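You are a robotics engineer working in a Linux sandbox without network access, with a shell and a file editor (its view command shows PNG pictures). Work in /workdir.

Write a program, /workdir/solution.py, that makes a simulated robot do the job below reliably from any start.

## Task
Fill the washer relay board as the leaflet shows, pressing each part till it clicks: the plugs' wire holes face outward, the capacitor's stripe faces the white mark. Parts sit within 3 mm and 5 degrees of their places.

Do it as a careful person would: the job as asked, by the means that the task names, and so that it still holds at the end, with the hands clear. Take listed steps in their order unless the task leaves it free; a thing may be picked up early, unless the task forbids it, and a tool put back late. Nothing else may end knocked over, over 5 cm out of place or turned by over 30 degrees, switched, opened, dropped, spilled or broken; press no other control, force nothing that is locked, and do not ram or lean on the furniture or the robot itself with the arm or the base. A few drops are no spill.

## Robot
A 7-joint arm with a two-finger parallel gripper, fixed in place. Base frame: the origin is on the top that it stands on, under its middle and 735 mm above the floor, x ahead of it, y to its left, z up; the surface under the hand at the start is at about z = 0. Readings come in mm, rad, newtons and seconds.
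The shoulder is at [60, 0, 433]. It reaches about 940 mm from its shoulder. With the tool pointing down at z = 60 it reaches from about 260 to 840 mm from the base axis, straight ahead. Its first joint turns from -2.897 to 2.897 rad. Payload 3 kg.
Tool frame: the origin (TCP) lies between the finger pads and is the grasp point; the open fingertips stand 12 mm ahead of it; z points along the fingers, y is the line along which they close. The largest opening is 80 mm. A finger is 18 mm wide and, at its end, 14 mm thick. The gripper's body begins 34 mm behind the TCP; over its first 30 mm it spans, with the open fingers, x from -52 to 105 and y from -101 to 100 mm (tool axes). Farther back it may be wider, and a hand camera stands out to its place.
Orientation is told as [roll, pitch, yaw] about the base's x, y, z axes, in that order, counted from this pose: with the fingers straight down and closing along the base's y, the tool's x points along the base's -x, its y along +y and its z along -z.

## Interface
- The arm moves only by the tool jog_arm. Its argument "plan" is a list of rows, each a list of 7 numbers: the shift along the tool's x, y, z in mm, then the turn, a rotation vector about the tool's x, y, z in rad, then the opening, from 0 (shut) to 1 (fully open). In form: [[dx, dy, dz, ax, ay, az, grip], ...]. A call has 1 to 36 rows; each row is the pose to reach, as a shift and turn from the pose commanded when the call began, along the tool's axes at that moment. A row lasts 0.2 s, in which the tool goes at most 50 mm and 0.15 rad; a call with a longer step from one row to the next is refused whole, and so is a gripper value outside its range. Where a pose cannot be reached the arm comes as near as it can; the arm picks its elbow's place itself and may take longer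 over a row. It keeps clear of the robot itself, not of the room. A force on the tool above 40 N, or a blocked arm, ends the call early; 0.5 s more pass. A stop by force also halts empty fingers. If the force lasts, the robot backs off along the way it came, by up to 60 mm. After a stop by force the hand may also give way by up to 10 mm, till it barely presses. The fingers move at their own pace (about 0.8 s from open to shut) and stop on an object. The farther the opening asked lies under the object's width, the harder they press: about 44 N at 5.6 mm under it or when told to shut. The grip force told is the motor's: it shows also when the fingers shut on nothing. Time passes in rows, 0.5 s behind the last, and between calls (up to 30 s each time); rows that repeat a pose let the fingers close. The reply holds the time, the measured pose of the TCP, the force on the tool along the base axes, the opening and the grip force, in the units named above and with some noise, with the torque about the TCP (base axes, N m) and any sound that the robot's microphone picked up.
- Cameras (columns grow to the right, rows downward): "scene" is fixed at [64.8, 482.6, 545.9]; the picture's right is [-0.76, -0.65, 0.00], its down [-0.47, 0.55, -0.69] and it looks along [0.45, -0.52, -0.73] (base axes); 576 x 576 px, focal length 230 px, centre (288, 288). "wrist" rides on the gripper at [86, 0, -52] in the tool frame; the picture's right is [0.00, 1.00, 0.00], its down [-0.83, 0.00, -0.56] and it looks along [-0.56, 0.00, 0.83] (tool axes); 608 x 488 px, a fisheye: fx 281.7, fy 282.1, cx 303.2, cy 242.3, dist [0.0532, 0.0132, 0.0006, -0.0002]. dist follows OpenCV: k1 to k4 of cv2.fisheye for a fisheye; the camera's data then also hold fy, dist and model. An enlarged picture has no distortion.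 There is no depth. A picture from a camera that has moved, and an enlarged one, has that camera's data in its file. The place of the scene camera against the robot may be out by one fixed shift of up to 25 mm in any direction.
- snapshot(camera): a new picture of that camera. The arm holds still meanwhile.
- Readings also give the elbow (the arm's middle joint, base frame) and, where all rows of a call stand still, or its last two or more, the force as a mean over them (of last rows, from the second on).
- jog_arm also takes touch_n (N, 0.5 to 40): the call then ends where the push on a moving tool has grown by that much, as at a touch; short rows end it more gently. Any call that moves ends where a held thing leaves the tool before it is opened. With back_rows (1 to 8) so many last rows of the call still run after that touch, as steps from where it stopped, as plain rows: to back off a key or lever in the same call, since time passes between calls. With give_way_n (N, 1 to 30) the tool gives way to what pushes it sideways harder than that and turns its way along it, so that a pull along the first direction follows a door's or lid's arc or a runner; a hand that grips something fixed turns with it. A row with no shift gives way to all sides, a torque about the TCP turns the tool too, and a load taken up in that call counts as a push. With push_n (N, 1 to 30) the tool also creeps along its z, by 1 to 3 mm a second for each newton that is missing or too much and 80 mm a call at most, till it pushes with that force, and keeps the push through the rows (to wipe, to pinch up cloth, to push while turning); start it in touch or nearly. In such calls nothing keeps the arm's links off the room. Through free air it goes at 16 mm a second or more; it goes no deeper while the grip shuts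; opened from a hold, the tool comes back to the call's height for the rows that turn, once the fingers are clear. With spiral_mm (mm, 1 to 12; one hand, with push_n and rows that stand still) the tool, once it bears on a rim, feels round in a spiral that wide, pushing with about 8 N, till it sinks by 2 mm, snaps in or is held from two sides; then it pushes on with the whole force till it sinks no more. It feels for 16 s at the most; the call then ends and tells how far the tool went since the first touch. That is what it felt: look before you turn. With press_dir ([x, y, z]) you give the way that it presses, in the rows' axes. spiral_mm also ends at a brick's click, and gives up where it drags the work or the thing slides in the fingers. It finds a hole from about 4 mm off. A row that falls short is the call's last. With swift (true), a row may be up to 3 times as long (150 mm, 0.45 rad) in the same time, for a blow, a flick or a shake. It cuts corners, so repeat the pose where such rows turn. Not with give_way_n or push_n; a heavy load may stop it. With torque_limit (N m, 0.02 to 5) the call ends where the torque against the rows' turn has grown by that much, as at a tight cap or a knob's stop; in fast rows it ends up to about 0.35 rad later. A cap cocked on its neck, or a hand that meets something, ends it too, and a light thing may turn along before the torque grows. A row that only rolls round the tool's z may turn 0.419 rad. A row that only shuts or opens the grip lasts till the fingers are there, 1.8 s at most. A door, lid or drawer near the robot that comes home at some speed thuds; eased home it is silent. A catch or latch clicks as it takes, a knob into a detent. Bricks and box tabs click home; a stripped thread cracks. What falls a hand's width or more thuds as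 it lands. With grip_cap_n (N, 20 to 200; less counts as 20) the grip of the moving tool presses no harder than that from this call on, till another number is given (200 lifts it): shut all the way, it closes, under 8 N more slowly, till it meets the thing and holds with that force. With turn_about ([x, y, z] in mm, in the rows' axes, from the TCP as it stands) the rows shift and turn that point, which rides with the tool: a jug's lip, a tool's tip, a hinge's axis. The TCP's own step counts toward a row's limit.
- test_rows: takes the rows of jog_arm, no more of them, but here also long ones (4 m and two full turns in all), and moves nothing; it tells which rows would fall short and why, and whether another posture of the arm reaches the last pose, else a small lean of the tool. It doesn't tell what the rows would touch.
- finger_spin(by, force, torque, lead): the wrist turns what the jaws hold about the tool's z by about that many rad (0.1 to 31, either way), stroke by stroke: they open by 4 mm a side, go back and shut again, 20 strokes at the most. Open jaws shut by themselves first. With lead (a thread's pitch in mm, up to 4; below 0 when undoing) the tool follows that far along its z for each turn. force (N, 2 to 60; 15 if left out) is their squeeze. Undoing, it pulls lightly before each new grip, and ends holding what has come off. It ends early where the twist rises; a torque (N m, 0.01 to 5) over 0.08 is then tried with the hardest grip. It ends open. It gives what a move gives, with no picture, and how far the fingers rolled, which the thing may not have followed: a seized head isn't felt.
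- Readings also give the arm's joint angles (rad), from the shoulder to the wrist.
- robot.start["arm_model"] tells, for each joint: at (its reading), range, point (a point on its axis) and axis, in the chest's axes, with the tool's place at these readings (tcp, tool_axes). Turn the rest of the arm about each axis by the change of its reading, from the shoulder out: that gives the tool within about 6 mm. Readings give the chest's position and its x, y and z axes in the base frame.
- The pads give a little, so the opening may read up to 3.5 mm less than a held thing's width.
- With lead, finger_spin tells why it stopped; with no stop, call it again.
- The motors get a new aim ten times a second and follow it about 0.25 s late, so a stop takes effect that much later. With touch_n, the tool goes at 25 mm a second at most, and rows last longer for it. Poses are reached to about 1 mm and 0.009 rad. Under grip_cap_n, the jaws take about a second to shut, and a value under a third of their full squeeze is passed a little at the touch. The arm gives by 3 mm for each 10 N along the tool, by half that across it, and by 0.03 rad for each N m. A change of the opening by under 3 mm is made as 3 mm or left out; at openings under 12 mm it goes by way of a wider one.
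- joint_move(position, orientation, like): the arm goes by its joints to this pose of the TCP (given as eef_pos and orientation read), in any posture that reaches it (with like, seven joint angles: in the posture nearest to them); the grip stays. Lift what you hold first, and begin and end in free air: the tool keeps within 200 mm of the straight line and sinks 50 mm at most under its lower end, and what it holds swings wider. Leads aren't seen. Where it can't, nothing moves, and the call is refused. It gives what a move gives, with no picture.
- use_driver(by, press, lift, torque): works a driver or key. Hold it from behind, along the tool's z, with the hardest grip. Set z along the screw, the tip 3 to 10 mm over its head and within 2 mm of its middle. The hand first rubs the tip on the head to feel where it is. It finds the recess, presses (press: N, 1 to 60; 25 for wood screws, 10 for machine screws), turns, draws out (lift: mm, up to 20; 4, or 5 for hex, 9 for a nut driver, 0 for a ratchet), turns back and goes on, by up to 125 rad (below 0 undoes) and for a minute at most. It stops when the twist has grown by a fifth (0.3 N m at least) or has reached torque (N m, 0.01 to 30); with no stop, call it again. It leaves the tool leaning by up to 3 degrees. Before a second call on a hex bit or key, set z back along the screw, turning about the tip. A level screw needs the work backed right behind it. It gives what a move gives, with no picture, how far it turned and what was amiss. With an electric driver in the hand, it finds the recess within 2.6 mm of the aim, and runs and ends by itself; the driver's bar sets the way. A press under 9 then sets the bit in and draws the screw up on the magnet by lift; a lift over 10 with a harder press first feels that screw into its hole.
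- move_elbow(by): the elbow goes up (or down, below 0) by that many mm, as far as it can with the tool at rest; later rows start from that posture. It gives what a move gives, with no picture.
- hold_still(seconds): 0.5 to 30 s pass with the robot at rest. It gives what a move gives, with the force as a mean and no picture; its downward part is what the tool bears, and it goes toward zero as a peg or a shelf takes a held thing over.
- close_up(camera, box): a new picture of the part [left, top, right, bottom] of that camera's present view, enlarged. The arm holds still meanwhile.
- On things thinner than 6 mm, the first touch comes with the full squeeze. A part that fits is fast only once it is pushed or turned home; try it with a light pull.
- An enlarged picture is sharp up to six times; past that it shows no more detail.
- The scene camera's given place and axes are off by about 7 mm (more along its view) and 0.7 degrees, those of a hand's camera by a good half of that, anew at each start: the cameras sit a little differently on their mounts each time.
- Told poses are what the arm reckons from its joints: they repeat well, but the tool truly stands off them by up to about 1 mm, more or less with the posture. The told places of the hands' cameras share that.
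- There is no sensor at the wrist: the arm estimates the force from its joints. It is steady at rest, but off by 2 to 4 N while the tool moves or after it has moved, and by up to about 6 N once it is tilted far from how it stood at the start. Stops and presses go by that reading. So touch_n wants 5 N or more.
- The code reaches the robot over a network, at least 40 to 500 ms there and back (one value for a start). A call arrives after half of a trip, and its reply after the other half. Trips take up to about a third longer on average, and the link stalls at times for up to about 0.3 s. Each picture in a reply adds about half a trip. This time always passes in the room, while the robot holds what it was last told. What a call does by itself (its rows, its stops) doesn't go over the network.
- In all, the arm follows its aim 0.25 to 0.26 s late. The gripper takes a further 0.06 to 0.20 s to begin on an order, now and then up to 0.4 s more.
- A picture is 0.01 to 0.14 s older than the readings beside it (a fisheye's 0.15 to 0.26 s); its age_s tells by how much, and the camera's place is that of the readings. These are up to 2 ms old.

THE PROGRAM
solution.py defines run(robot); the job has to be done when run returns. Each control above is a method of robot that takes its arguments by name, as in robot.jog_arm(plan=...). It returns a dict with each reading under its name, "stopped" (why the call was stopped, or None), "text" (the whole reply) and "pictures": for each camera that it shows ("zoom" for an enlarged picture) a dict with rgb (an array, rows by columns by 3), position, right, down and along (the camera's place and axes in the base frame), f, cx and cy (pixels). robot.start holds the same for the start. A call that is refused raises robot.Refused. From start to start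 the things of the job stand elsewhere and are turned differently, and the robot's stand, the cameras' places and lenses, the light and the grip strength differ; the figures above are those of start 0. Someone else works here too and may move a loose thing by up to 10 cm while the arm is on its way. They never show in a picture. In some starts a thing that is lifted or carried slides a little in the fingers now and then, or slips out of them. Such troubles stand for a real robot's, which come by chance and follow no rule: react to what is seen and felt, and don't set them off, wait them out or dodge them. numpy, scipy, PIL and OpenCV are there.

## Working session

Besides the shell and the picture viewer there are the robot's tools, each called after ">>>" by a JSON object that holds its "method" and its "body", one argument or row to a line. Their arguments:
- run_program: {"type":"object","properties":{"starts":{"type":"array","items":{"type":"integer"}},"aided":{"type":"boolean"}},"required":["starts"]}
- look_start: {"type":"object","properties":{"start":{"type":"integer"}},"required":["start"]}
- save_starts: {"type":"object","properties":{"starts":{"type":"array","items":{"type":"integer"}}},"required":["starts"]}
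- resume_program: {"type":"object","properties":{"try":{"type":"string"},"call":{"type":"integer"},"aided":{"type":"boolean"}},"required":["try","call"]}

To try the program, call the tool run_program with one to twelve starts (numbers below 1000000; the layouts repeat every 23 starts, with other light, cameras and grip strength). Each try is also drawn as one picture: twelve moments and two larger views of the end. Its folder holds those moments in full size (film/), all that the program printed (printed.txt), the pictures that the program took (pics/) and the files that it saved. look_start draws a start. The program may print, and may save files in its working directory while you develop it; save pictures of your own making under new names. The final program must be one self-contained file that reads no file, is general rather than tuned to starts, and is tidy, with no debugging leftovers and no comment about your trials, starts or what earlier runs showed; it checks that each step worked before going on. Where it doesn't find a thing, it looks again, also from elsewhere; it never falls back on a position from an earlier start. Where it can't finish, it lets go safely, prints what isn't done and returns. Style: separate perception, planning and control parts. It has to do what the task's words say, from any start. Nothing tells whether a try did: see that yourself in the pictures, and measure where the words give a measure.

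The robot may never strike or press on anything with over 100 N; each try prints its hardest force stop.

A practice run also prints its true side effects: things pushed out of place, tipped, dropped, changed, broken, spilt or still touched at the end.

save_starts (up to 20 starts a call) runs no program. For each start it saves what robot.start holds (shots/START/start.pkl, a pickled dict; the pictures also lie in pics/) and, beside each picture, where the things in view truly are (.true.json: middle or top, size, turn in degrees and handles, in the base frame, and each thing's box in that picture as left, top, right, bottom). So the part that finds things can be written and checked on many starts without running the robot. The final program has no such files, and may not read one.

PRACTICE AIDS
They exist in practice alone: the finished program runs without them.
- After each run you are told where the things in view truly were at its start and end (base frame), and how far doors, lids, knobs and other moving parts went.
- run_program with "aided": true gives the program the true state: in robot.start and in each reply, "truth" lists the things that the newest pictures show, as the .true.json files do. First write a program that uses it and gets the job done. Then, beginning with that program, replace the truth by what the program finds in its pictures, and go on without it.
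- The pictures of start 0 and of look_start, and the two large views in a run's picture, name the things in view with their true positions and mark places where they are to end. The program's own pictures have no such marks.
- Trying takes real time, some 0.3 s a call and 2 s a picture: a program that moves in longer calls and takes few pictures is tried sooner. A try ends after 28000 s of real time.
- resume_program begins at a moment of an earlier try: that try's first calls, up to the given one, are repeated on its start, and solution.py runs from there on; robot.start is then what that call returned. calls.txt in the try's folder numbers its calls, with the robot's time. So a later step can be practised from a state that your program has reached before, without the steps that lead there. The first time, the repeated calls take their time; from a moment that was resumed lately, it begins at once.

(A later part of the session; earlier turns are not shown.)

```bash
cd /workdir; cat src/a_geometry.py src/b_robot.py src/c_job.py
```

```text
"""Fills the washer relay board: finds the parts, stands them up and presses them into their sockets.

Lengths are in mm, angles in rad, forces in N. A pose is a 4 x 4 matrix in the base frame.
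"""
import functools
import heapq
import itertools
from dataclasses import dataclass, field

import cv2
import numpy as np
from scipy import ndimage, optimize
from scipy.spatial.transform import Rotation

# ======================================================================================
# Geometry
# ======================================================================================

X, Y, Z = np.eye(3)
DEG = np.pi / 180
TOOL_DOWN = np.diag([-1.0, 1.0, -1.0])


def pose(rotation=None, position=(0, 0, 0)):
    matrix = np.eye(4)
    if rotation is not None:
        matrix[:3, :3] = rotation
    matrix[:3, 3] = position
    return matrix


def turn(vector):
    """The rotation matrix of a rotation vector."""
    return cv2.Rodrigues(np.asarray(vector, float))[0]


def turn_vector(rotation):
    return Rotation.from_matrix(rotation).as_rotvec()


def turn_between(start, end):
    """The shortest rotation that takes one unit vector to another."""
    axis = np.cross(start, end)
    return turn(unit(axis) * np.arctan2(np.linalg.norm(axis), start @ end))


def flat_pose(x, y, yaw, z=0.0):
    return pose(turn(Z * yaw), (x, y, z))


def yaw_of(matrix):
    return np.arctan2(matrix[1, 0], matrix[0, 0])


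def inverse(matrix):
    return pose(matrix[:3, :3].T, -matrix[:3, :3].T @ matrix[:3, 3])


def apply(matrix, points):
    return np.asarray(points, float) @ matrix[:3, :3].T + matrix[:3, 3]


def shifted(matrix, shift):
    return pose(matrix[:3, :3], matrix[:3, 3] + shift)


def between(start, end, share):
    """The pose that lies this share of the way from start to end."""
    rotation = start[:3, :3] @ turn(turn_vector(start[:3, :3].T @ end[:3, :3]) * share)
    return pose(rotation, start[:3, 3] + (end[:3, 3] - start[:3, 3]) * share)


def gap(first, second):
    """Distance and angle between two poses."""
    cosine = (np.trace(first[:3, :3].T @ second[:3, :3]) - 1) / 2
    return np.linalg.norm(first[:3, 3] - second[:3, 3]), np.arccos(np.clip(cosine, -1, 1))


def unit(vector):
    vector = np.asarray(vector, float)
    return vector / np.maximum(np.linalg.norm(vector, axis=-1, keepdims=True), 1e-9)


def wrap(angle, period=2 * np.pi):
    return (angle + period / 2) % period - period / 2


def grid(*axes):
    return np.stack(np.meshgrid(*axes, indexing="ij"), -1).reshape(-1, len(axes))


def spaced(low, high, step):
    return np.linspace(low, high, max(2, int(np.ceil((high - low) / step)) + 1))


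@dataclass
class Box:
    frame: np.ndarray
    half: np.ndarray

    @staticmethod
    def spanning(low, high):
        low, high = np.array(low, float), np.array(high, float)
        return Box(pose(None, (low + high) / 2), np.abs(high - low) / 2)

    def placed(self, matrix):
        return Box(matrix @ self.frame, self.half)

    def grown(self, margin):
        return Box(self.frame, self.half + margin)

    def corners(self):
        return apply(self.frame, grid(*[(-1, 1)] * 3) * self.half)

    def skin(self, step):
        """Points that cover the surface."""
        points = grid(*[spaced(-h, h, step) for h in self.half])
        return apply(self.frame, points[(np.abs(points) > self.half - 1e-6).any(1)])

    def distance(self, points):
        """Signed distance of points, below zero inside."""
        beyond = np.abs((points - self.frame[:3, 3]) @ self.frame[:3, :3]) - self.half
        return np.linalg.norm(np.maximum(beyond, 0), axis=-1) + np.minimum(beyond.max(-1), 0)

    def hides(self, points, eye):
        """Whether the box stands between the eye and each point."""
        start = (eye - self.frame[:3, 3]) @ self.frame[:3, :3]
        rays = (points - eye) @ self.frame[:3, :3] + 1e-9
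        near, far = (-self.half - start) / rays, (self.half - start) / rays
        enter, leave = np.minimum(near, far).max(-1), np.maximum(near, far).min(-1)
        return (enter < leave) & (enter < 1) & (leave > 0)


# ======================================================================================
# The robot's own shape and kinematics
# ======================================================================================

SHOULDER = np.array([60.0, 0.0, 433.0])
LINKS = [(0, 0, 0), (0, 0, -90), (0, 316, 90), (82.5, 0, 90), (-82.5, 384, -90), (0, 0, 90), (88, 0, 90)]
JOINT_SIGN = np.array([1, 1, 1, -1, 1, -1, 1])
JOINT_ZERO = np.array([0, 0, 0, 0, 0, np.pi, np.pi / 4])
JOINT_LOW = np.array([-2.862, -1.728, -2.862, 0.105, -2.862, -0.576, -3.648])
JOINT_HIGH = np.array([2.862, 1.728, 2.862, 3.037, 2.862, 3.124, 2.077])
FLANGE_TO_TOOL = flat_pose(0, 0, 3 * np.pi / 4, 207)

FULL_OPENING = 80.0
FINGERTIP = 12.0
FINGER_THICKNESS = 15.0
STAND = Box.spanning((-190, -127, 70), (151, 211, 100))
PEDESTAL = Box.spanning((-106, -106, 0), (106, 106, 72))
COLUMN = Box.spanning((-95, -85, 100), (132, 85, 240))
POLE = Box.spanning((-185, 135, 100), (-115, 205, 1500))
BASE_BOXES = [STAND, PEDESTAL, COLUMN, POLE]

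HAND_BODY = [
    Box.spanning((-20, -102, -50), (20, 102, -34)),
    Box.spanning((-26, -104, -75), (26, 104, -50)),
    Box.spanning((-32, -104, -104), (32, 104, -75)),
    Box.spanning((-52, -16, -80), (-28, 16, -44)),
    Box(pose(turn(Y * -0.597), (92, 0, -65)), np.array([11.5, 14, 11.5])),
    Box(pose(turn(Y * -0.42), (56, 0, -83)), np.array([32, 6, 5])),
    Box.spanning((-44, -44, -160), (44, 44, -104)),
    Box.spanning((-32, -94, -150), (32, 104, -104)),
]

# Balls that cover the arm: the link that carries each, its place on that link, its radius.
ARM_BALLS = [
    (2, (0, 0, -130), 66), (2, (0, 0, -60), 66), (2, (40, 20, -10), 66), (3, (0, 0, 45), 62), (3, (0, 0, -45), 62),
    (4, (0, 0, -290), 66), (4, (0, 10, -220), 64), (4, (0, 55, -140), 48), (4, (0, 75, -70), 45),
    (4, (0, 60, 0), 62), (5, (0, 0, 0), 56), (5, (88, 25, 0), 54), (5, (88, -25, 0), 50),
]


def finger_boxes(opening):
    """The two fingers, each as pad, slanted shank and root, in the tool frame."""
    boxes = []
    for side in (-1, 1):
        inner = side * opening / 2
        boxes += [
            Box.spanning((-9, inner, -5.5), (9, inner + side * FINGER_THICKNESS, FINGERTIP)),
            Box(pose(turn(X * side * 0.6), (0, inner + side * 16.5, -14)), np.array([10, 4, 11])),
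            Box.spanning((-10.5, inner + side * 10, -34), (10.5, inner + side * 26, -21)),
        ]
    return boxes


def link_step(index, angle):
    """The pose of a link on the one before it, for an array of angles of its joint."""
    reach, rise, twist = LINKS[index]
    ca, sa, c, s = np.cos(twist * DEG), np.sin(twist * DEG), np.cos(angle), np.sin(angle)
    one, zero = np.ones_like(c), np.zeros_like(c)
    rows = [[c, -s, zero, reach * one], [s * ca, c * ca, -sa * one, -rise * sa * one],
            [s * sa, c * sa, ca * one, rise * ca * one], [zero, zero, zero, one]]
    return np.moveaxis(np.array(rows), (0, 1), (-2, -1))


def link_poses(joints):
    """The poses of the seven links and of the tool, for one set of joint readings or many."""
    angles = np.asarray(joints) * JOINT_SIGN + JOINT_ZERO
    frames, frame = [], pose(None, SHOULDER)
    for index in range(7):
        frame = frame @ link_step(index, angles[..., index])
        frames.append(frame)
    return frames + [frame @ FLANGE_TO_TOOL]


def arm_balls(joints):
    frames = link_poses(joints)
    centres = [frames[link][..., :3, :3] @ np.array(place, float) + frames[link][..., :3, 3]
               for link, place, _ in ARM_BALLS]
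    return np.stack(centres, -2), np.array([radius for _, _, radius in ARM_BALLS], float)


def postures(tool):
    """Sets of joint readings that reach a tool pose, sampled over the last joint."""
    last = np.arange(JOINT_LOW[6] + 0.02, JOINT_HIGH[6], 0.05) + JOINT_ZERO[6]
    wrist = tool @ inverse(FLANGE_TO_TOOL) @ np.linalg.inv(link_step(6, last))
    span = wrist[:, :3, 3] - SHOULDER
    upper, fore, offset = LINKS[2][1], LINKS[4][1], LINKS[3][0]
    a, b = upper * fore - offset ** 2, -offset * (upper + fore)
    cosine = ((span ** 2).sum(1) - upper ** 2 - fore ** 2 - 2 * offset ** 2) / (2 * np.hypot(a, b))
    elbow = np.arctan2(b, a) - np.arccos(np.clip(cosine, -1, 1))
    across = offset * (np.cos(elbow) - 1) + upper * np.sin(elbow)
    along = fore - offset * np.sin(elbow) + upper * np.cos(elbow)
    seen = np.einsum("nji,nj->ni", wrist[:, :3, :3], span)
    sine = seen[:, 2] / np.where(np.abs(across) < 1e-6, 1e-6, across)
    possible = (np.abs(cosine) < 1) & (np.abs(sine) < 1)
    found = []
    for roll in (np.arcsin(np.clip(sine, -1, 1)), np.pi - np.arcsin(np.clip(sine, -1, 1))):
        bend = np.arctan2(along, across * np.cos(roll)) - np.arctan2(seen[:, 1], seen[:, 0])
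        forearm = link_step(3, elbow) @ link_step(4, roll) @ link_step(5, bend)
        ball = wrist[:, :3, :3] @ forearm[:, :3, :3].transpose(0, 2, 1)
        for sign in (1, -1):
            angles = np.stack([np.arctan2(sign * ball[:, 1, 2], sign * ball[:, 0, 2]),
                               sign * np.arccos(np.clip(ball[:, 2, 2], -1, 1)),
                               np.arctan2(sign * ball[:, 2, 1], -sign * ball[:, 2, 0]), elbow, roll, bend, last], 1)
            middle = (JOINT_LOW + JOINT_HIGH) / 2
            found.append((middle + wrap((angles - JOINT_ZERO) * JOINT_SIGN - middle))[possible])
    found = np.concatenate(found)
    return found[((found > JOINT_LOW) & (found < JOINT_HIGH)).all(1)]



# ======================================================================================
# The job: the parts, the board and the leaflet's steps
# ======================================================================================

@dataclass(frozen=True)
class Kind:
    """A kind of part. Its x is its long side, its z points up when it is fitted, its front looks along -y.

    A keyed part has to face the right way; the others may also be fitted turned round.
    """
    name: str
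    size: tuple
    colour: str
    round: bool = False
    keyed: bool = False
    pins: float = 0.0

    @property
    def half(self):
        return np.array(self.size) / 2

    @property
    def box(self):
        """The room that the part takes, pins included, about the middle of its body."""
        return Box.spanning(-self.half - Z * self.pins, self.half)


TRANSFORMER = Kind("transformer", (32, 27, 24), "orange", pins=2)
CAPACITOR = Kind("capacitor", (18, 18, 30), "blue", round=True, keyed=True)
HEAT_SINK = Kind("heat sink", (28, 16, 26), "metal")
HEATER_RELAY = Kind("heater relay", (28, 13, 20), "yellow", pins=2)
CUBE_RELAY = Kind("cube relay", (19, 15, 19), "black", pins=2)
BUZZER = Kind("buzzer", (16, 16, 16), "black", round=True)
FUSE = Kind("fuse carrier", (25, 11, 16), "green", pins=2)
RED_PLUG = Kind("red plug", (13, 13, 19), "red", keyed=True)
WHITE_PLUG = Kind("white plug", (18, 13, 19), "white", keyed=True)
BLUE_PLUG = Kind("blue plug", (23, 13, 19), "blue", keyed=True)


@dataclass(frozen=True)
class Socket:
    """A socket of the board. The board's x runs along its rows, its y away from the edge with the plugs."""
    name: str
    kind: Kind
    x: float
    y: float
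    step: int

    @property
    def seat(self):
        """The pose of the fitted part on the board: wire holes and stripe look along -y."""
        return pose(None, (self.x, self.y, SOCKET_FLOOR + self.kind.pins + self.kind.half[2]))


SOCKETS = [
    Socket("C1", CAPACITOR, -20, 38, 2), Socket("T1", TRANSFORMER, -68, 36, 2),
    Socket("K4", HEATER_RELAY, 73, 38, 3), Socket("HS", HEAT_SINK, 24, 38, 3),
    Socket("K1", CUBE_RELAY, -66, -2, 4), Socket("K2", CUBE_RELAY, -21, -2, 4), Socket("K3", CUBE_RELAY, 24, -2, 4),
    Socket("F1", FUSE, -70, -42, 5), Socket("BZ", BUZZER, 72, -2, 5),
    Socket("J3", BLUE_PLUG, 69, -42, 6), Socket("J2", WHITE_PLUG, 20, -42, 6), Socket("J1", RED_PLUG, -24, -42, 6),
]
KINDS = list(dict.fromkeys(socket.kind for socket in SOCKETS))

# Heights over the bench, and the fixture in the board's axes.
BOARD_TOP, SOCKET_FLOOR, SOCKET_TOP = 20.4, 22.0, 27.0
SOCKET_WALL, SOCKET_PLAY = 2.9, 0.6
PLATE = Box.spanning((-335, -80, 0), (335, 80, 9))
PLATE_TOP = 9.0
FRAME = Box.spanning((-108.5, -68.5, 0), (108.5, 68.5, 26))
FRAME_TOP, RIM_WIDTH = 26.0, 8.0
```

```bash
cd /workdir; cat src/i_clutter.py src/p_motion.py src/q_scene.py
```

```text
# ======================================================================================
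# Perception: the leaflet's stand and the cloths on the bench
# ======================================================================================

LEAFLET_WIDTH, LEAFLET_DEPTH, LEAFLET_RIDGE = 420.0, 193.0, np.array([0, 135.0, 265.0])
MAP_STEP, MAP_HALF = 6.0, np.array([720.0, 450.0])
MAP_LEVELS, HEAP_TOP = np.arange(0, 330, MAP_STEP), 170.0


def paperiness(view):
    """How much each pixel looks like white paper, from 0 to 1."""
    image = cv2.GaussianBlur(view.rgb * view.lens.balance, (0, 0), 1.0)
    value, tint = image.mean(-1), tints(image)
    bench = np.percentile(value[tint[..., 1] <= min(-0.2, np.percentile(tint[..., 1], 10))], 50)
    warmth = tint[..., 0] - tint[..., 1]
    return ramp(warmth, 0.0, 0.07) * ramp(warmth, 0.36, 0.24) * ramp(value / bench, 0.5, 0.8)


def find_leaflet(views, board):
    """The pose of the middle of the leaflet's lower edge, or None. The sheet leans back along that pose's y."""
    def on_sheet(across, up):
        return np.outer(across, X * LEAFLET_WIDTH / 2) + np.outer(up, LEAFLET_RIDGE)

    along, up, ends = np.linspace(-0.95, 0.95, 14), np.linspace(0.04, 0.6, 5), np.repeat((-1, 1), 5)
    edge = np.concatenate([on_sheet(along, 0 * along), on_sheet(ends, np.tile(up, 2))])
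    inward = np.concatenate([np.tile(unit(LEAFLET_RIDGE), (14, 1)), np.outer(-ends, X)])
    outward = np.concatenate([np.tile(-Y, (14, 1)), np.outer(ends, X)])
    middle = on_sheet(*grid(np.linspace(-0.8, 0.8, 5), (0.2, 0.5, 0.8)).T)
    layers = [paperiness(view) for view in views]

    def search(centre, shifts, angles, band):
        trials = []
        points = np.concatenate([edge + band * inward, edge + band * outward, middle])
        weights = np.concatenate([np.ones(len(edge)), -np.ones(len(edge)), np.full(len(middle), 0.4)]) / len(edge)
        for angle in angles:
            place = centre @ flat_pose(0, 0, angle)
            tried = apply(place, points) + (shifts @ board[:3, :3].T)[:, None]
            merits = sum(sample(layer, view.pixels(tried)) * view.covers(view.pixels(tried)) for view, layer in zip(views, layers))
            merits = merits @ weights / len(views)
            trials.append((merits.max(), shifted(place, board[:3, :3] @ shifts[merits.argmax()])))
        return trials

    rough = search(board, grid(spaced(-600, 600, 24), spaced(90, 400, 16), [0]), np.arange(-48, 49, 6) * DEG, 16)
    fine = [search(place, grid(spaced(-24, 24, 4), spaced(-16, 16, 4), [0]), np.arange(-4, 5) * DEG, 5) for place in best_of(rough, 4)]
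    merit, place = max(itertools.chain(*fine), key=lambda trial: trial[0])
    return place if merit > 0.25 else None


def leaflet_boxes(leaflet):
    lean = np.arctan2(*LEAFLET_RIDGE[1:])
    half = LEAFLET_WIDTH / 2 + 6
    sheet = Box.spanning((-half, -4, 0), (half, 90, np.linalg.norm(LEAFLET_RIDGE) + 5)).placed(pose(turn(X * -lean)))
    return [box.placed(leaflet) for box in (sheet, Box.spanning((-half, 80, 0), (half, LEAFLET_DEPTH, 160)))]


def heap_footprints(views, board, ground, screens):
    """The patches of ground that are covered by large things whose colour is neither the bench's nor grey, each with its tint."""
    local = apply(inverse(board), ground)
    colours = [(view.colours(ground), view.shows(ground, screens)) for view in views]
    colours = [(tints(seen), shown & (seen.max(-1) > 0.3 * np.median(seen[shown]))) for seen, shown in colours if shown.any()]
    beside = PLATE.distance(local) > 90
    bench = np.median(np.concatenate([tint[shown & beside] for tint, shown in colours]), 0)
    odd, plain = np.zeros(ground.shape[:2], bool), PLATE.distance(local) < 3
    for tint, shown in colours:
        share = np.clip(tint @ bench / (bench @ bench), -0.2, 1.45)
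        difference = np.linalg.norm(tint - share[..., None] * bench, axis=-1)
        odd |= shown & (difference > 0.22)
        plain |= shown & (difference < 0.12)
    labels, count = ndimage.label(ndimage.binary_opening(ndimage.binary_closing(odd & ~plain), np.ones((3, 3))))
    for label in range(1, count + 1):
        patch = ndimage.binary_fill_holes(labels == label)
        if patch.sum() * MAP_STEP ** 2 > 60 ** 2:
            yield patch, np.median(np.concatenate([tint[shown & patch] for tint, shown in colours]), 0)


def carve_heap(views, ground, patch, tint, screens):
    """The cells over a patch of ground that a heap may fill: those that no picture shows in another colour."""
    top = min(1.6 * ndimage.distance_transform_edt(patch).max() * MAP_STEP, HEAP_TOP)
    bulge = np.minimum(MAP_LEVELS, 0.3 * top)
    solid = (ndimage.distance_transform_edt(~patch)[..., None] * MAP_STEP <= bulge) & (MAP_LEVELS < top)
    for view in views:
        cells = np.nonzero(solid)
        points = ground[cells[:2]] + np.outer(MAP_LEVELS[cells[2]], Z)
        colours = view.colours(points)
        solid[cells] = ~((tints(colours) @ tint < 0.55 * tint @ tint) & (colours.max(-1) > 45) & view.shows(points, screens))
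    return solid


def depths(solid):
    """For each cell of a map, its distance from the solid cells, or below zero from the free ones."""
    if not solid.any():
        return np.full(solid.shape, np.inf, np.float32)
    return np.float32(np.where(solid, 0.5 - ndimage.distance_transform_edt(solid),
                               ndimage.distance_transform_edt(~solid) - 0.5) * MAP_STEP)


class Heaps:
    """The heaps of cloth round the fixture, as a map of distances. Narrow bits count as fringes that lie flat."""

    def __init__(self, views, board, screens):
        ground = ground_points(board, *MAP_HALF, MAP_STEP, 0)
        solid = np.zeros((*ground.shape[:2], len(MAP_LEVELS)), bool)
        self.to_map, self.nearest_points, fringes = inverse(board), [], solid.copy()
        for patch, tint in heap_footprints(views, board, ground, screens):
            solid |= carve_heap(views, ground, patch, tint, screens)
            fringes[patch, 0] = True
            self.nearest_points.append(min(ground[patch], key=lambda point: np.linalg.norm(point - board[:3, 3])))
        self.distances = depths((depths(depths(solid) < -16) < 17) | fringes)

    def distance(self, points):
        cells = np.rint((apply(self.to_map, points) + (*MAP_HALF, 0)) / MAP_STEP).astype(int)
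        return self.distances[tuple(np.clip(cells[..., axis], 0, size - 1) for axis, size in zip((1, 0, 2), self.distances.shape))]

    def hides(self, points, eye):
        """Whether a heap stands between the eye and each point."""
        return np.any([self.distance(points + (eye - points) * share) < 0 for share in np.linspace(0.08, 1, 24)], 0)

# ======================================================================================
# Planning: clearances, postures and paths
# ======================================================================================

BODY_POINTS = np.concatenate([box.skin(9) for box in HAND_BODY[:6]] + [box.skin(22) for box in HAND_BODY[6:]])
COARSE_BODY_POINTS = np.concatenate([box.skin(24) for box in HAND_BODY])
OWN_BOXES = [STAND.grown(8), PEDESTAL, COLUMN.grown(8), POLE, Box.spanning((-8, -68, 240), (128, 68, 380)),
             Box.spanning((-40, -100, 370), (160, 100, 500))]
BODY_MARGIN = 3.0
FINGER_MARGIN = 0.8
ARM_MARGIN = 8.0


@functools.lru_cache(maxsize=None)
def finger_points(opening):
    return np.concatenate([box.skin(4) for box in finger_boxes(opening)])


@dataclass
class Reach:
    """A pose of the tool with its opening, the shift from which it comes straight there, and the postures for that."""
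    tool: np.ndarray
    opening: float
    back: np.ndarray
    joints: np.ndarray
    costs: np.ndarray

    @property
    def start(self):
        return shifted(self.tool, self.back)

    def costs_from(self, joints):
        return self.costs + 0.3 * np.linalg.norm(self.joints - joints[..., None, :], axis=-1)


class Space:
    """The things that the robot has to keep clear of: boxes on the bench top, and heaps that may give a little."""

    def __init__(self, boxes, heaps=None, give=0.0, mishaps=()):
        self.things, self.heaps, self.give, self.mishaps = list(boxes), heaps, give, list(mishaps)
        self.boxes = self.things + OWN_BOXES
        self.centres = np.array([box.frame[:3, 3] for box in self.boxes])
        self.axes = np.array([box.frame[:3, :3] for box in self.boxes])
        self.halves = np.array([box.half for box in self.boxes])

    def including(self, boxes):
        return Space(self.things + boxes, self.heaps, self.give, self.mishaps)

    def reluctance(self, tool):
        """An added cost for poses like those at which something went wrong."""
        return 2.0 * sum(distance < 14 + 50 * (old[2, 3] > 90) and angle < 0.3
                         for old in self.mishaps for distance, angle in [gap(tool, old)])

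    def distances(self, point):
        beyond = np.abs(np.einsum("nji,nj->ni", self.axes, point - self.centres)) - self.halves
        return np.linalg.norm(np.maximum(beyond, 0), axis=1)

    def room(self, points, limit=40.0):
        """The least distance of the points from anything, told up to a limit."""
        low, high = points.min(0), points.max(0)
        least = min(limit, low[2], self.heaps.distance(points).min() + self.give if self.heaps else limit)
        reach = self.distances((low + high) / 2) - np.linalg.norm(high - low) / 2
        for index in np.argsort(reach):
            if reach[index] >= least:
                break
            least = min(least, self.boxes[index].distance(points).min())
        return least

    def hand_room(self, tool, opening, load=None, coarse=False):
        """The room to spare round the hand and what it carries; below zero it is too near something."""
        room = self.room(apply(tool, finger_points(round(opening)))) - FINGER_MARGIN
        if room > 0 and load is not None:
            room = min(room, self.room(apply(tool, load)))
        if room > 0:
            room = min(room, self.room(apply(tool, COARSE_BODY_POINTS if coarse else BODY_POINTS)) - BODY_MARGIN)
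        return room

    def arm_room(self, joints):
        """The room to spare round the arm's links, for each of many postures."""
        centres, radii = arm_balls(joints)
        room = (centres[..., 2] - radii).min(-1)
        if self.heaps:
            room = np.minimum(room, (self.heaps.distance(centres) - radii).min(-1) + self.give)
        for box in self.boxes:
            if box.frame[2, 3] + np.abs(box.frame[2, :3]) @ box.half < centres[..., 2].min() - 120:
                continue
            first = 5 if any(box is own for own in OWN_BOXES[4:]) else 0
            room = np.minimum(room, (box.distance(centres) - radii)[..., first:].min(-1))
        return room - ARM_MARGIN

    def good_postures(self, tool):
        """The clear postures for a tool pose and a cost for each; the least awkward comes first."""
        joints = postures(tool)
        joints = joints[(joints[:, 1] > -0.9) & (np.abs(joints[:, 2]) < 1.7) & (joints[:, 5] < 2.25)]
        joints = joints[(np.minimum(joints - JOINT_LOW, JOINT_HIGH - joints) > 0.06).all(1)]
        if len(joints) == 0:
            return joints, np.zeros(0)
        room = self.arm_room(joints)
        slack = np.minimum(joints - JOINT_LOW, JOINT_HIGH - joints)
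        cost = (14 * (np.maximum(0.35 - slack, 0) ** 2).sum(1) + 0.5 * joints[:, 2] ** 2
                + np.maximum(35 - room, 0) / 35 + np.maximum(600 - link_poses(joints)[3][:, 2, 3], 0) / 120
                + 4 * np.maximum(0.7 - joints[:, 3], 0))
        order = [index for index in np.argsort(cost) if room[index] > 0]
        return joints[order], cost[order]

    def reach(self, tool, openings, rise=0.0, load=None, upright=False):
        """How to come to a pose from a height above it, with the first opening that has room; or None."""
        for opening in openings:
            room = self.hand_room(tool, opening)
            if room <= 0:
                continue
            aslant = [tool[:3, 2] * rise / tool[2, 2]] if rise and not upright and -0.98 < tool[2, 2] < -0.5 else []
            for back in [Z * rise] + aslant:
                if (all(self.hand_room(shifted(tool, back * share), opening) > 0 for share in (0.25, 0.5, 0.75) if rise)
                        and self.hand_room(shifted(tool, back), opening, load) > 2):
                    joints, costs = self.good_postures(shifted(tool, back))
                    if rise and len(joints):
                        below, below_costs = self.good_postures(tool)
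                        apart = np.abs(joints[:, None] - below).max(-1)
                        costs = (costs + np.where(apart < 0.4, below_costs + apart, np.inf).min(1, initial=np.inf)) / 2
                    if np.isfinite(costs).any():
                        tight = max(2.5 - room, 0) / 2.5 + 0.4 * (opening != openings[0]) + self.reluctance(tool)
                        tight += self.reluctance(shifted(tool, back)) if rise else 0
                        return Reach(tool, opening, back, joints[np.isfinite(costs)], costs[np.isfinite(costs)] + tight)
        return None

    def way_out(self, tool, opening):
        """The shortest upward shift that takes the hand from a tight place into free air, or None."""
        outward, bare = unit([*(tool[:2, 3] - SHOULDER[:2]), 0]), Space([])
        least = min(bare.hand_room(tool, opening), 0) - 1
        for length, way in itertools.product((20, 45, 70, 100), unit([Z, Z + outward, -tool[:3, 2], Z + 3 * outward])):
            if self.hand_room(shifted(tool, way * length), opening) > 4 and all(
                    bare.hand_room(shifted(tool, way * length * share), opening) > least for share in (0.25, 0.5, 0.75)):
                return way * length
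        return None

    def stretch_is_clear(self, start, end, opening, load, margin):
        """Whether the straight way between two postures is clear. The margin grows away from both ends."""
        tools = link_poses(np.linspace(start, end, 9))[-1]
        length = sum(distance + 130 * angle for distance, angle in map(gap, tools[:-1], tools[1:]))
        shares = np.linspace(0, 1, int(length / 14) + 3)[1:-1]
        joints = start + (end - start) * shares[:, None]
        if self.arm_room(joints).min() < min(self.arm_room(start), 0) - ARM_MARGIN / 2:
            return False
        tools = link_poses(joints)[-1]
        needed = np.minimum(margin, np.minimum(shares, 1 - shares) * length * 0.15)
        order = np.argsort(np.abs(shares - 0.5))
        return all(self.hand_room(tools[i], opening, load, coarse=needed[i] > 9) > needed[i] - 1 for i in order)

    def path(self, start, end, opening, load=None, margin=12.0):
        """Postures that lead from start to end by clear straight stretches, or None."""
        clear = functools.partial(self.stretch_is_clear, opening=opening, load=load, margin=margin)
        if clear(start, end):
            return [end]
        ends = [link_poses(joints)[-1] for joints in (start, end)]
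        layers = []
        for joints, tool in zip((start, end), ends):
            outward = unit([*(tool[:2, 3] - SHOULDER[:2]), 0])
            layer = [joints]
            for rise, out in ((45, 0), (20, 50), (100, 20), (100, -60), (60, 100), (190, 0), (190, 80), (280, -40)):
                near = self.nearest_posture(shifted(tool, Z * rise + outward * out), joints)
                if near is not None and np.abs(near - joints).max() < 1.2:
                    layer.append(near)
            layers.append(layer)
        middle = []
        mean = (start + end) / 2
        tool = link_poses(mean)[-1]
        outward = unit([*(tool[:2, 3] - SHOULDER[:2]), 0])
        for radius, height in itertools.product((270, 340, 420), (110, 190, 300, 400)):
            place = SHOULDER * (1, 1, 0) + outward * radius + Z * height
            near = self.nearest_posture(pose(tool[:3, :3], place), mean)
            if near is not None:
                middle.append(near)
        nodes = layers[0] + layers[1] + middle
        nodes = [joints for index, joints in enumerate(nodes) if index in (0, len(layers[0]))
                 or self.hand_room(link_poses(joints)[-1], opening, load) > margin]
        return shortest_way(nodes, next(i for i, joints in enumerate(nodes) if joints is end), clear)

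    def nearest_posture(self, tool, like):
        joints, cost = self.good_postures(tool)
        if len(joints) == 0:
            return None
        return joints[np.argmin(np.linalg.norm(joints - like, axis=1) + 0.15 * cost)]


def shortest_way(nodes, goal, clear):
    """The cheapest chain of clear stretches from the first node to the goal; low ways cost less."""
    places = link_poses(np.array(nodes))[-1][:, :3, 3]
    queue, reached = [(0.0, 0, [])], set()
    while queue:
        cost, index, way = heapq.heappop(queue)
        if index in reached or (way and not clear(nodes[way[-1]], nodes[index])):
            continue
        reached.add(index)
        if index == goal:
            return [nodes[step] for step in way[1:] + [index]]
        for other in set(range(len(nodes))) - reached:
            step = np.linalg.norm(nodes[other] - nodes[index]) + 0.15 + places[other, 2] / 400
            heapq.heappush(queue, (cost + step, other, way + [index]))
    return None



# ======================================================================================
# Planning: what is known of the bench, and from where to look at it
# ======================================================================================

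# The arm keeps to the part of the bench round the fixture. These boxes fence it in, in the fixture's first axes.
FENCE = [Box.spanning((-2000, 385, 0), (2000, 900, 2000)), Box.spanning((-1200, -2000, 0), (-610, 900, 2000)),
         Box.spanning((590, -2000, 0), (1500, 900, 260))]
UNSEEN_LEAFLET = Box.spanning((-620, 135, 0), (620, 400, 275))
SOCKET_BLOCK = Box.spanning((*-FRAME.half[:2], 0), (*FRAME.half[:2], SOCKET_TOP))


@dataclass(eq=False)
class Part:
    """A part on the bench, with the ways in which it was looked at since it last moved and the pictures that show it.

    It is seen once it has been inspected as it lies, sure if that told which way round it lies, and known once its kind
    is beyond doubt.
    """
    kind: Kind
    place: np.ndarray
    seen: bool = False
    sure: bool = False
    known: bool = False
    score: float = 0.0
    socket: Socket = None
    looks: list = field(default_factory=list)
    views: list = field(default_factory=list)
    last_moved: float = 0.0
    unconfirmed: bool = False
    empty_grips: int = 0

    def doubt(self):
        self.seen, self.sure, self.looks, self.views = False, False, [], []

    @property
    def middle(self):
        return self.place[:3, 3]

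    @property
    def box(self):
        return self.kind.box.grown(0 if self.seen else 3).placed(self.place)

    @property
    def skin(self):
        return apply(self.place, part_skin(self.kind))

    @property
    def upright(self):
        return self.place[2, 2] > np.cos(5 * DEG)

    @property
    def rolls(self):
        return self.kind.round and not stands_round(self.kind, self.place)


class Scene:
    """The fixture, the parts and the other things on the bench."""

    def __init__(self, board, furniture, heaps):
        self.home, self.board, self.heaps = board, board, heaps
        self.furniture = furniture + [box.placed(board) for box in FENCE]
        self.parts = []
        self.mishaps, self.failed_pushes = [], []
        self.kept_free, self.stuck = [], []

    def loose(self, kind=None):
        return [part for part in self.parts if part.socket is None and kind in (None, part.kind)]

    def missing(self):
        return [kind for kind in KINDS
                if sum(part.kind is kind for part in self.parts) < sum(socket.kind is kind for socket in SOCKETS)]

    def empty_sockets(self):
        return [socket for socket in SOCKETS if all(part.socket is not socket for part in self.parts)]

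    def move_board(self, board):
        """Takes a new pose of the board, along with the fitted parts and the others that ride on the fixture."""
        riders = self.riders()
        for part in self.parts:
            if part.socket or part in riders:
                part.place, part.views = board @ inverse(self.board) @ part.place, []
        self.board = board

    def riders(self):
        return [part for part in self.loose() if part.skin[:, 2].min() > PLATE_TOP / 2
                and ground_under(part.middle, self.board)[0] > 0]

    def fitted_boxes(self, board):
        return [part.kind.box.placed(board @ part.socket.seat) for part in self.parts if part.socket]

    def boxes(self, without=None, give=0.0):
        return ([box.placed(self.board) for box in (PLATE, SOCKET_BLOCK)] + [part.box for part in self.parts if part is not without]
                + [box.grown(-give / 7) for box in self.furniture])

    def space(self, without=None, give=0.0):
        """What is in the hand's way. Giving makes the heaps smaller, and uses up the margin round the furniture."""
        return Space(self.boxes(without, give), self.heaps, give, self.mishaps)

    def has_part_at(self, point, within):
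        return any(np.linalg.norm((part.middle - point)[:2]) < within for part in self.parts)

    def has_room_for(self, part):
        return not self.has_part_at(part.middle, 12) and all(other.box.distance(part.skin).min() > -7 for other in self.parts)

    def is_open_ground(self, point):
        """Whether a point is clear of the heaps and the furniture, so that a part could lie there."""
        return self.heaps.distance(point) > -5 and all(box.distance(point) > 0 for box in [*self.furniture, PEDESTAL])

    def screens(self, point, without=None, within=110):
        """The parts that may hide something near a point."""
        return [part.box for part in self.parts if part is not without and np.linalg.norm(part.middle - point) < within]

    def screens_of(self, part):
        """What may hide a part: its neighbours, and the frame unless it lies in it."""
        outside = ground_under(part.middle, self.board)[0] <= PLATE_TOP
        return self.screens(part.middle, part) + [FRAME.grown(-1).placed(self.board)] * bool(outside)


@dataclass
class Sight:
    """A way to look at a point: along a bearing and down from an elevation, with the point off the picture's middle."""
    bearing: float
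    elevation: float
    distance: float
    cost: float = 0.0
    off_middle: float = 0.0

    def tool(self, point):
        ahead = turn(Z * self.bearing)
        along = ahead @ (np.cos(self.elevation), 0, -np.sin(self.elevation))
        right = ahead @ Y
        axes = np.column_stack([right, np.cross(along, right), along]) @ turn(X * self.off_middle)
        return pose(axes, point - along * self.distance) @ inverse(CAMERA_MOUNT)


BEARINGS = np.arange(0, 360, 20) * DEG


def plan_look(space, joints, opening, point, sights, load=None, targets=None, screens=()):
    """The way to the cheapest of some sights, or None. Sights from which targets are hidden cost more."""
    options = []
    for sight in sights:
        tool = sight.tool(point)
        hidden = 0.0
        if targets is not None:
            eye = apply(tool, CAMERA_MOUNT[:3, 3])
            hidden = np.any([screen.hides(targets, eye) for screen in [*screens, *BASE_BOXES]], 0).mean()
        if hidden < 0.6:
            options.append((sight.cost + 4 * hidden, tool))
    found = []
    for cost, tool in sorted(options, key=lambda option: option[0]):
        if len(found) >= 14 and cost > min(found)[0] - 0.3:
            break
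        reach = space.reach(tool, [opening], load=load) if space.hand_room(tool, opening, load, coarse=True) > 9 else None
        if reach:
            costs = reach.costs_from(joints)
            found.append((cost + costs.min(), tuple(reach.joints[costs.argmin()])))
    ways = (space.path(joints, np.array(posture), opening, load) for _, posture in sorted(found)[:5])
    return next((way for way in ways if way is not None), None)


def overhead_sights(height, before=()):
    """Ways to look down on a point, with the fingers hiding other patches than in the views before."""
    return [Sight(bearing, elevation * DEG, height + extra, (90 - elevation) / 25 + extra / 60
                  + sum(4 * max(turn(Z * bearing) @ Y @ view.told[:3, 0], 0) for view in before), -4 * DEG)
            for elevation in (90, 75, 60) for bearing in BEARINGS for extra in (0, 90)]


def board_sights(board, bearing, elevation):
    """Ways to look at the whole board from about one side, which is given in its axes."""
    return [Sight(yaw_of(board) + (bearing + swing) * DEG, (elevation + rise) * DEG, 245 + extra,
                  abs(swing) / 20 + rise / 10 + extra / 50, 4 * DEG)
            for swing in (0, -15, 15, -35, 35) for rise in (0, 10) for extra in (0, 45)]


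def profile_sights(board):
    """Ways to look across the fixture's length, from low enough to see how a heap stands beside it."""
    return [Sight(yaw_of(board) + (side + swing) * DEG, elevation * DEG, distance, abs(swing) / 15 + (elevation - 30) / 15, -4 * DEG)
            for side in (-90, 90) for swing in (0, -12, 12, -25, 25) for elevation in (30, 40, 52) for distance in (360, 290)]


def part_sights(part):
    """Ways to look at a part from near by: from above first, then aslant and from other sides than before."""
    sights = []
    for elevation, bearing, distance in itertools.product((78, 60, 45, 35), BEARINGS, (170, 220)):
        along = turn(Z * bearing) @ (np.cos(elevation * DEG), 0, -np.sin(elevation * DEG))
        cost = (distance - 170) / 70 + sum(6 * max(along @ old - 0.72, 0) / 0.28 for old in part.looks)
        if not part.views:
            cost += (78 - elevation) / 22
        else:
            wanted = part.place[:3, 1 if abs(part.place[2, 2]) > 0.7 else 2]
            cost += abs(elevation - 45) / 25 + (len(part.views) < 3) * 1.5 * (1 - abs(unit(along * (1, 1, 0)) @ wanted))
        sights.append(Sight(bearing, elevation * DEG, distance, cost, -4 * DEG if elevation < 70 else 6 * DEG))
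    return sights
```

```bash
cd /workdir; cat src/r_moves.py
```

```text
# ======================================================================================
# Planning: grips, and where to put a part
# ======================================================================================

PAD = grid(spaced(-8, 8, 1.6), [0], spaced(-4, 11.2, 1.6))
FITTING_TILTS = np.array([0, -12, 12, -22, 22, -30, 30, 38]) * DEG
GIVES = (0, 14, 30, 50)
TILT_LIMITS = (-30 * DEG, 46 * DEG)


@dataclass
class Move:
    """Taking a part, and bringing it to a socket or to a place on the bench."""
    part: Part
    take: Reach
    bring: Reach
    way: list
    socket: Socket = None
    rests: np.ndarray = None

    def __post_init__(self):
        self.held = inverse(self.take.tool) @ self.part.place


def tool_pose(point, closing, tilt, tip, back=0.0):
    """A tool that closes along a bearing, is tilted about that line, and has its fingers' lowest edge at a height.

    A tilt above zero raises the camera. The tool stands over the point, or back from it towards the wrist.
    """
    axes = turn(Z * (closing - np.pi / 2)) @ TOOL_DOWN @ turn(Y * tilt)
    height = tip + FINGERTIP * np.cos(tilt) + 9 * abs(np.sin(tilt))
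    return pose(axes, point * (1, 1, 0) + Z * height - back * np.sign(tilt) * turn(Z * closing) @ Y)


def pad_share(kind, held):
    """The share of a pad that bears on a held part."""
    points = apply(inverse(held), PAD)
    inside = kind.box.distance(points) < 0
    if kind.round and abs(held[1, 2]) < 0.7:
        return 2.5 * np.mean(inside & (np.linalg.norm(points[:, :2], axis=1) < 3))
    return inside.mean()


def span_between_pads(kind, held):
    """From where to where a part reaches along the line on which the fingers close."""
    points = apply(held, part_skin(kind, 1.5))
    across = points[np.abs(points[:, 0]) < max(12, np.abs(points[:, 0]).min() + 3), 1]
    return across.min(), across.max()


def width_of(kind, held):
    return np.ptp(span_between_pads(kind, held))


def nearest_face(kind, place, way):
    """The normal of that face of a placed part which looks most nearly along a way."""
    shares = way @ place[:3, :3]
    if kind.round and abs(shares[2]) < 0.7:
        return unit(way - shares[2] * place[:3, 2])
    axis = np.abs(shares).argmax()
    return place[:3, axis] * np.sign(shares[axis])


def squeezed(kind, held):
    """How a part lies in the tool's frame once the pads have centred it and turned a face their way."""
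    return pose(turn_between(nearest_face(kind, held, Y), Y) @ held[:3, :3], held[:3, 3] * (1, 0, 1))


def gripped(kind, held, opening):
    """How a part lies in the tool's frame if the pads have stopped on it at an opening, or None if that can't be."""
    centred = held[:3, 3] * (1, 0, 1)
    trials = (between(squeezed(kind, held), pose(held[:3, :3], centred), share) for share in (0, 0.25, 0.5, 0.75, 1))
    return next((trial for trial in trials if fits_the_jaws(kind, trial, opening)), None)


def fits_the_jaws(kind, held, opening):
    return -4.0 < opening - width_of(kind, held) < 2.0


def load_of(kind, held):
    return apply(held, part_skin(kind, 5.0))


def taking(space, part, tool, play=(14, 10, 7)):
    """How to take a part with the tool at a pose, or None."""
    held = inverse(tool) @ part.place
    tips = apply(tool, finger_points(20))[:, 2].min()
    width = width_of(part.kind, held)
    if space.hand_room(tool, width + 2) < -FINGER_MARGIN:
        return None
    return space.reach(tool, [width + extra for extra in play], part.skin[:, 2].max() - tips + 14, load_of(part.kind, held))


def connect(space, part, joints, opening, pairs):
    """The cheapest pair of reaches between which the arm can carry a part, and the way to the first; or None."""
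    options = []
    for cost, take, bring in pairs:
        costs = take.costs_from(joints)[:, None] + bring.costs_from(take.joints)
        first, second = np.unravel_index(costs.argmin(), costs.shape)
        options.append((cost + costs.min(), take, bring, take.joints[first], bring.joints[second]))
    around = space.including([part.box])
    for _, take, bring, first, second in sorted(options, key=lambda option: option[0])[:4]:
        held = inverse(take.tool) @ part.place
        way = around.path(joints, first, take.opening)
        if way is not None and space.path(first, second, width_of(part.kind, held), load_of(part.kind, held)) is not None:
            return take, bring, way
    return None


def seating_reaches(space, board, socket):
    """The ways for the hand to hold a part in its socket, with a cost for each; the simplest come first."""
    seat, kind = board @ socket.seat, socket.kind
    closings = np.arange(0, 360, 30 if kind.round else 90) * DEG
    for tilt, closing in itertools.product(FITTING_TILTS, closings):
        for clearance in (3, 7, 11):
            tool = tool_pose(seat[:3, 3], yaw_of(seat) + closing, tilt, SOCKET_TOP + clearance)
            held = inverse(tool) @ seat
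            share = pad_share(kind, held)
            width = width_of(kind, held)
            reach = share > 0.22 and space.reach(tool, (width + 9, width + 5), 36, load_of(kind, held), upright=True)
            if reach:
                yield abs(tilt) / (11 * DEG) + max(0.6 - share, 0) * 2 + 0.3 * abs(np.sin(closing)), reach
                break


def nearest_seat(board, socket, place):
    """Of the poses in which a part may sit in its socket, the nearest to a given one."""
    seat = board @ socket.seat
    spin = yaw_of(inverse(seat) @ place)
    return seat @ flat_pose(0, 0, 0 if socket.kind.keyed else spin if socket.kind.round else spin - wrap(spin, np.pi))


def fitting_pairs(scene, space, part, socket, seatings):
    """Pairs of reaches that take an upright part as it stands and hold it in its socket."""
    standing = flat_pose(*part.middle[:2], yaw_of(part.place), part.middle[2])
    spins = [0] if part.kind.keyed else np.arange(0, 360, 30 if part.kind.round else 180) * DEG
    for (cost, bring), spin in itertools.product(seatings, spins):
        tool = standing @ flat_pose(0, 0, spin) @ inverse(scene.board @ socket.seat) @ bring.tool
        take = taking(space, part, tool)
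        if take:
            yield cost, take, bring


def plan_fitting(scene, space, part, socket, seatings, joints, opening):
    pairs = list(itertools.islice(fitting_pairs(scene, space, part, socket, seatings), 14))
    found = connect(space, part, joints, opening, pairs)
    return found and Move(part, *found, socket=socket)


def free_places(scene, part):
    """Points on the bench or the plate with room round them, the handiest first."""
    places = []
    others = [box for box in scene.boxes(part)[1:]] + [STAND.grown((0, 0, 90))]
    for point in apply(scene.home, grid(np.arange(-375, 376, 30), np.arange(-240, 271, 30), [0])):
        ground, step_distance = ground_under(point, scene.board)
        point[2] = ground
        room = min(scene.heaps.distance(point), *(box.distance(point) for box in others))
        radius = np.linalg.norm(point[:2] - SHOULDER[:2])
        swept = (ground == 0 or part.kind.round) and any(PLATE.placed(board).distance(point) < 62 for board in scene.kept_free)
        if step_distance > 36 and room > 42 and 220 < radius < 680 and not swept:
            errand = np.linalg.norm(point - part.middle) + 0.7 * np.linalg.norm(point - scene.board[:3, 3])
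            places.append((errand / 330 + max(140 - room, 0) / 45 + abs(radius - 420) / 400, point))
    return [point for _, point in sorted(places, key=lambda place: place[0])]


def tipping_angle(kind, rotation, way):
    """How far a part that rests with a rotation can be tipped along a level way before it falls over."""
    return np.arctan2(np.abs(way @ rotation) @ kind.half, depth_below(kind, rotation))


def tumbling_grips(part):
    """Tilted grips after which a level turn of the wrist sets the part down a quarter turn nearer to upright.

    Gives a cost, the tool's pose, and its tilt on setting down.
    """
    ground = part.skin[:, 2].min()
    if abs(part.place[2, 2]) < 0.5:
        sides = [part.place[:3, 2]]
    else:
        sides = [part.place[:3, axis] * sign for axis in (1, 0) for sign in (1, -1)]
    for side in sides:
        bearing = np.arctan2(side[1], side[0])
        turned = turn(np.cross(unit(side * (1, 1, 0)), Z) * np.pi / 2) @ part.place[:3, :3]
        most = tipping_angle(part.kind, turned, side)
        for tilt, lean, back, tip in itertools.product(np.array([46, 42, -30, -26]) * DEG, np.array([13, 17, 21]) * DEG,
                                                       (1, 3, 5, 7), (1.8, 4, 10.8)):
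            last = tilt - np.sign(tilt) * (np.pi / 2 - lean)
            if lean < 0.62 * most and TILT_LIMITS[0] - 0.02 < last < TILT_LIMITS[1] + 0.02:
                tool = tool_pose(part.middle, bearing + np.sign(tilt) * np.pi / 2, tilt, ground + tip, back)
                share = pad_share(part.kind, inverse(tool) @ part.place)
                if share > 0.17:
                    yield 3 * (0.6 - share) + 2 * lean / most, tool, last


def carrying_grips(part):
    """Grips that take a part as it lies; those that are out of line with it swing it round as they shut."""
    skin = part.skin
    flat = [axis for axis in part.place[:3, :3].T if abs(axis[2]) < 0.75]
    aligned = [np.arctan2(axis[1], axis[0]) + turned for axis in flat for turned in (0, np.pi)]
    low, high = skin[:, 2].min(), skin[:, 2].max()
    tips = sorted({max(low, 0) + 2.2, *(tip for tip in (PLATE_TOP + 1.6, SOCKET_TOP + 1.6, high - 9, high - 5) if tip > low + 4)})
    for closing in aligned + list(np.arange(0, 360, 12) * DEG):
        askew = 0 if stands_round(part.kind, part.place) else min(abs(wrap(closing - other)) for other in aligned)
        offsets = (0, 6, -6, 11, -11) if askew < 7 * DEG else [0]
        for tilt, tip, offset in itertools.product(np.array([0, 14, -14, 28, -27, 40]) * DEG, tips, offsets):
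            tool = tool_pose(part.middle + turn(Z * closing) @ Y * offset, closing, tilt, tip)
            tool = tool @ pose(None, Y * np.mean(span_between_pads(part.kind, inverse(tool) @ part.place)))
            share = pad_share(part.kind, inverse(tool) @ part.place)
            if share > 0.08:
                yield 4 * max(0.45 - share, 0) + askew / (14 * DEG) + abs(tilt) / (25 * DEG) + abs(offset) / 10, tool, tilt


def setting_down(kind, held, tilt, point, closing):
    """The tool's pose at which a held part touches the ground at a point."""
    tool = tool_pose(np.zeros(3), closing, tilt, 0)
    return shifted(tool, point - (*(tool @ held)[:2, 3], apply(tool @ held, part_skin(kind))[:, 2].min()))


def coming_to_rest(kind, place):
    """The pose into which a part falls that is let go while it touches the ground."""
    righting = turn_between(nearest_face(kind, place, Z), Z)
    skin = apply(place, part_skin(kind))
    ground = skin[:, 2].min()
    pivot = skin[skin[:, 2] < ground + 0.3].mean(0)
    middle = pivot + righting @ (place[:3, 3] - pivot)
    return pose(righting @ place[:3, :3], (*middle[:2], ground + depth_below(kind, righting @ place[:3, :3])))


def setting_reaches(scene, space, part, held, tilt, closing, wanted):
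    """Ways to set a held part down at a tilt of the tool such that it is wanted where it comes to rest."""
    width, load = width_of(part.kind, held), load_of(part.kind, held)
    for point in free_places(scene, part)[:40]:
        count = 0
        for swing in sorted(np.arange(-180, 180, 30) * DEG, key=abs):
            tool = setting_down(part.kind, held, tilt, point, closing + swing)
            rests = coming_to_rest(part.kind, tool @ held)
            reach = space.reach(tool, (width + 16, width + 10), 42, load)
            if reach and reach.costs.min() < 1.5 and wanted(Part(part.kind, rests, seen=True)):
                yield reach, rests
                count += 1
                if count == 3:
                    break


def emergency_reaches(scene, part, held, tool):
    """A few ways to set a held part down on the face that is nearest to looking down."""
    up = nearest_face(part.kind, tool @ held, Z) @ tool[:3, :3]
    tilt = np.clip(np.arctan2(up[0], -up[2]), *TILT_LIMITS)
    closing, space = np.arctan2(tool[1, 1], tool[0, 1]), scene.space(give=14)
    found = itertools.chain(*(setting_reaches(scene, space, part, held, angle, closing, lambda _: True) for angle in (tilt, 0)))
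    return [reach for reach, _ in itertools.islice(found, 0, 9, 3)]


def feasible_grips(space, part, grips):
    """Those of some grips that the hand has room for and can set down again: a cost, the reach and the later tilt."""
    for cost, tool, tilt in sorted(grips, key=lambda grip: grip[0] + space.reluctance(grip[1])):
        take = taking(space, part, tool)
        trial = take and setting_down(part.kind, inverse(tool) @ part.place, tilt, np.zeros(3), 0)
        if take and (tilt == 0 or apply(trial, np.concatenate([finger_points(20), BODY_POINTS]))[:, 2].min() > 1.5):
            yield cost + take.costs.min(), take, tilt


def plan_setting(scene, space, part, grips, wanted, joints, opening):
    """A move with one of some grips to a free place, or None."""
    grips = sorted(itertools.islice(feasible_grips(space, part, grips), 24), key=lambda grip: grip[0])
    for _, take, tilt in grips[:2] + grips[3::6]:
        held, closing = inverse(take.tool) @ part.place, np.arctan2(take.tool[1, 1], take.tool[0, 1])
        options = list(itertools.islice(setting_reaches(scene, space, part, held, tilt, closing, wanted), 6))
        found = connect(space, part, joints, opening, [(0.08 * rank, take, reach) for rank, (reach, _) in enumerate(options)])
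        if found:
            return Move(part, *found, rests=next(rests for reach, rests in options if reach is found[1]))
    return None


def plan_move(scene, part, socket, joints, opening):
    """The next move that brings a part nearer to its socket, or just onto free ground if there is none; or None.

    The heaps have to give only where nothing else will do. A move that gains less is preferred to an awkward one.
    """
    awkward = []
    for give in GIVES:
        space = scene.space(part, give)
        seatings = list(itertools.islice(seating_reaches(space, scene.board, socket), 12)) if socket else []

        def wanted(resting):
            if resting.upright:
                return not socket or any(fitting_pairs(scene, space, resting, socket, seatings[:4]))
            grips = sorted(tumbling_grips(resting), key=lambda grip: grip[0])[:8]
            return any(taking(space, resting, tool) for _, tool, _ in grips)

        def moves():
            if part.upright and part.sure and socket:
                yield plan_fitting(scene, space, part, socket, seatings, joints, opening)
            elif not part.upright and lean_of(part.kind, part.place) < 5 * DEG:
                yield plan_setting(scene, space, part, tumbling_grips(part), wanted, joints, opening)
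            yield plan_setting(scene, space, part, carrying_grips(part), wanted, joints, opening)

        for move in filter(None, moves()):
            if move.take.costs.min() < 1.9:
                return move
            awkward.append((move.take.costs.min() + give / 20 + 0.3 * len(awkward), move))
    return min(awkward, key=lambda entry: entry[0], default=(0, None))[1]
```

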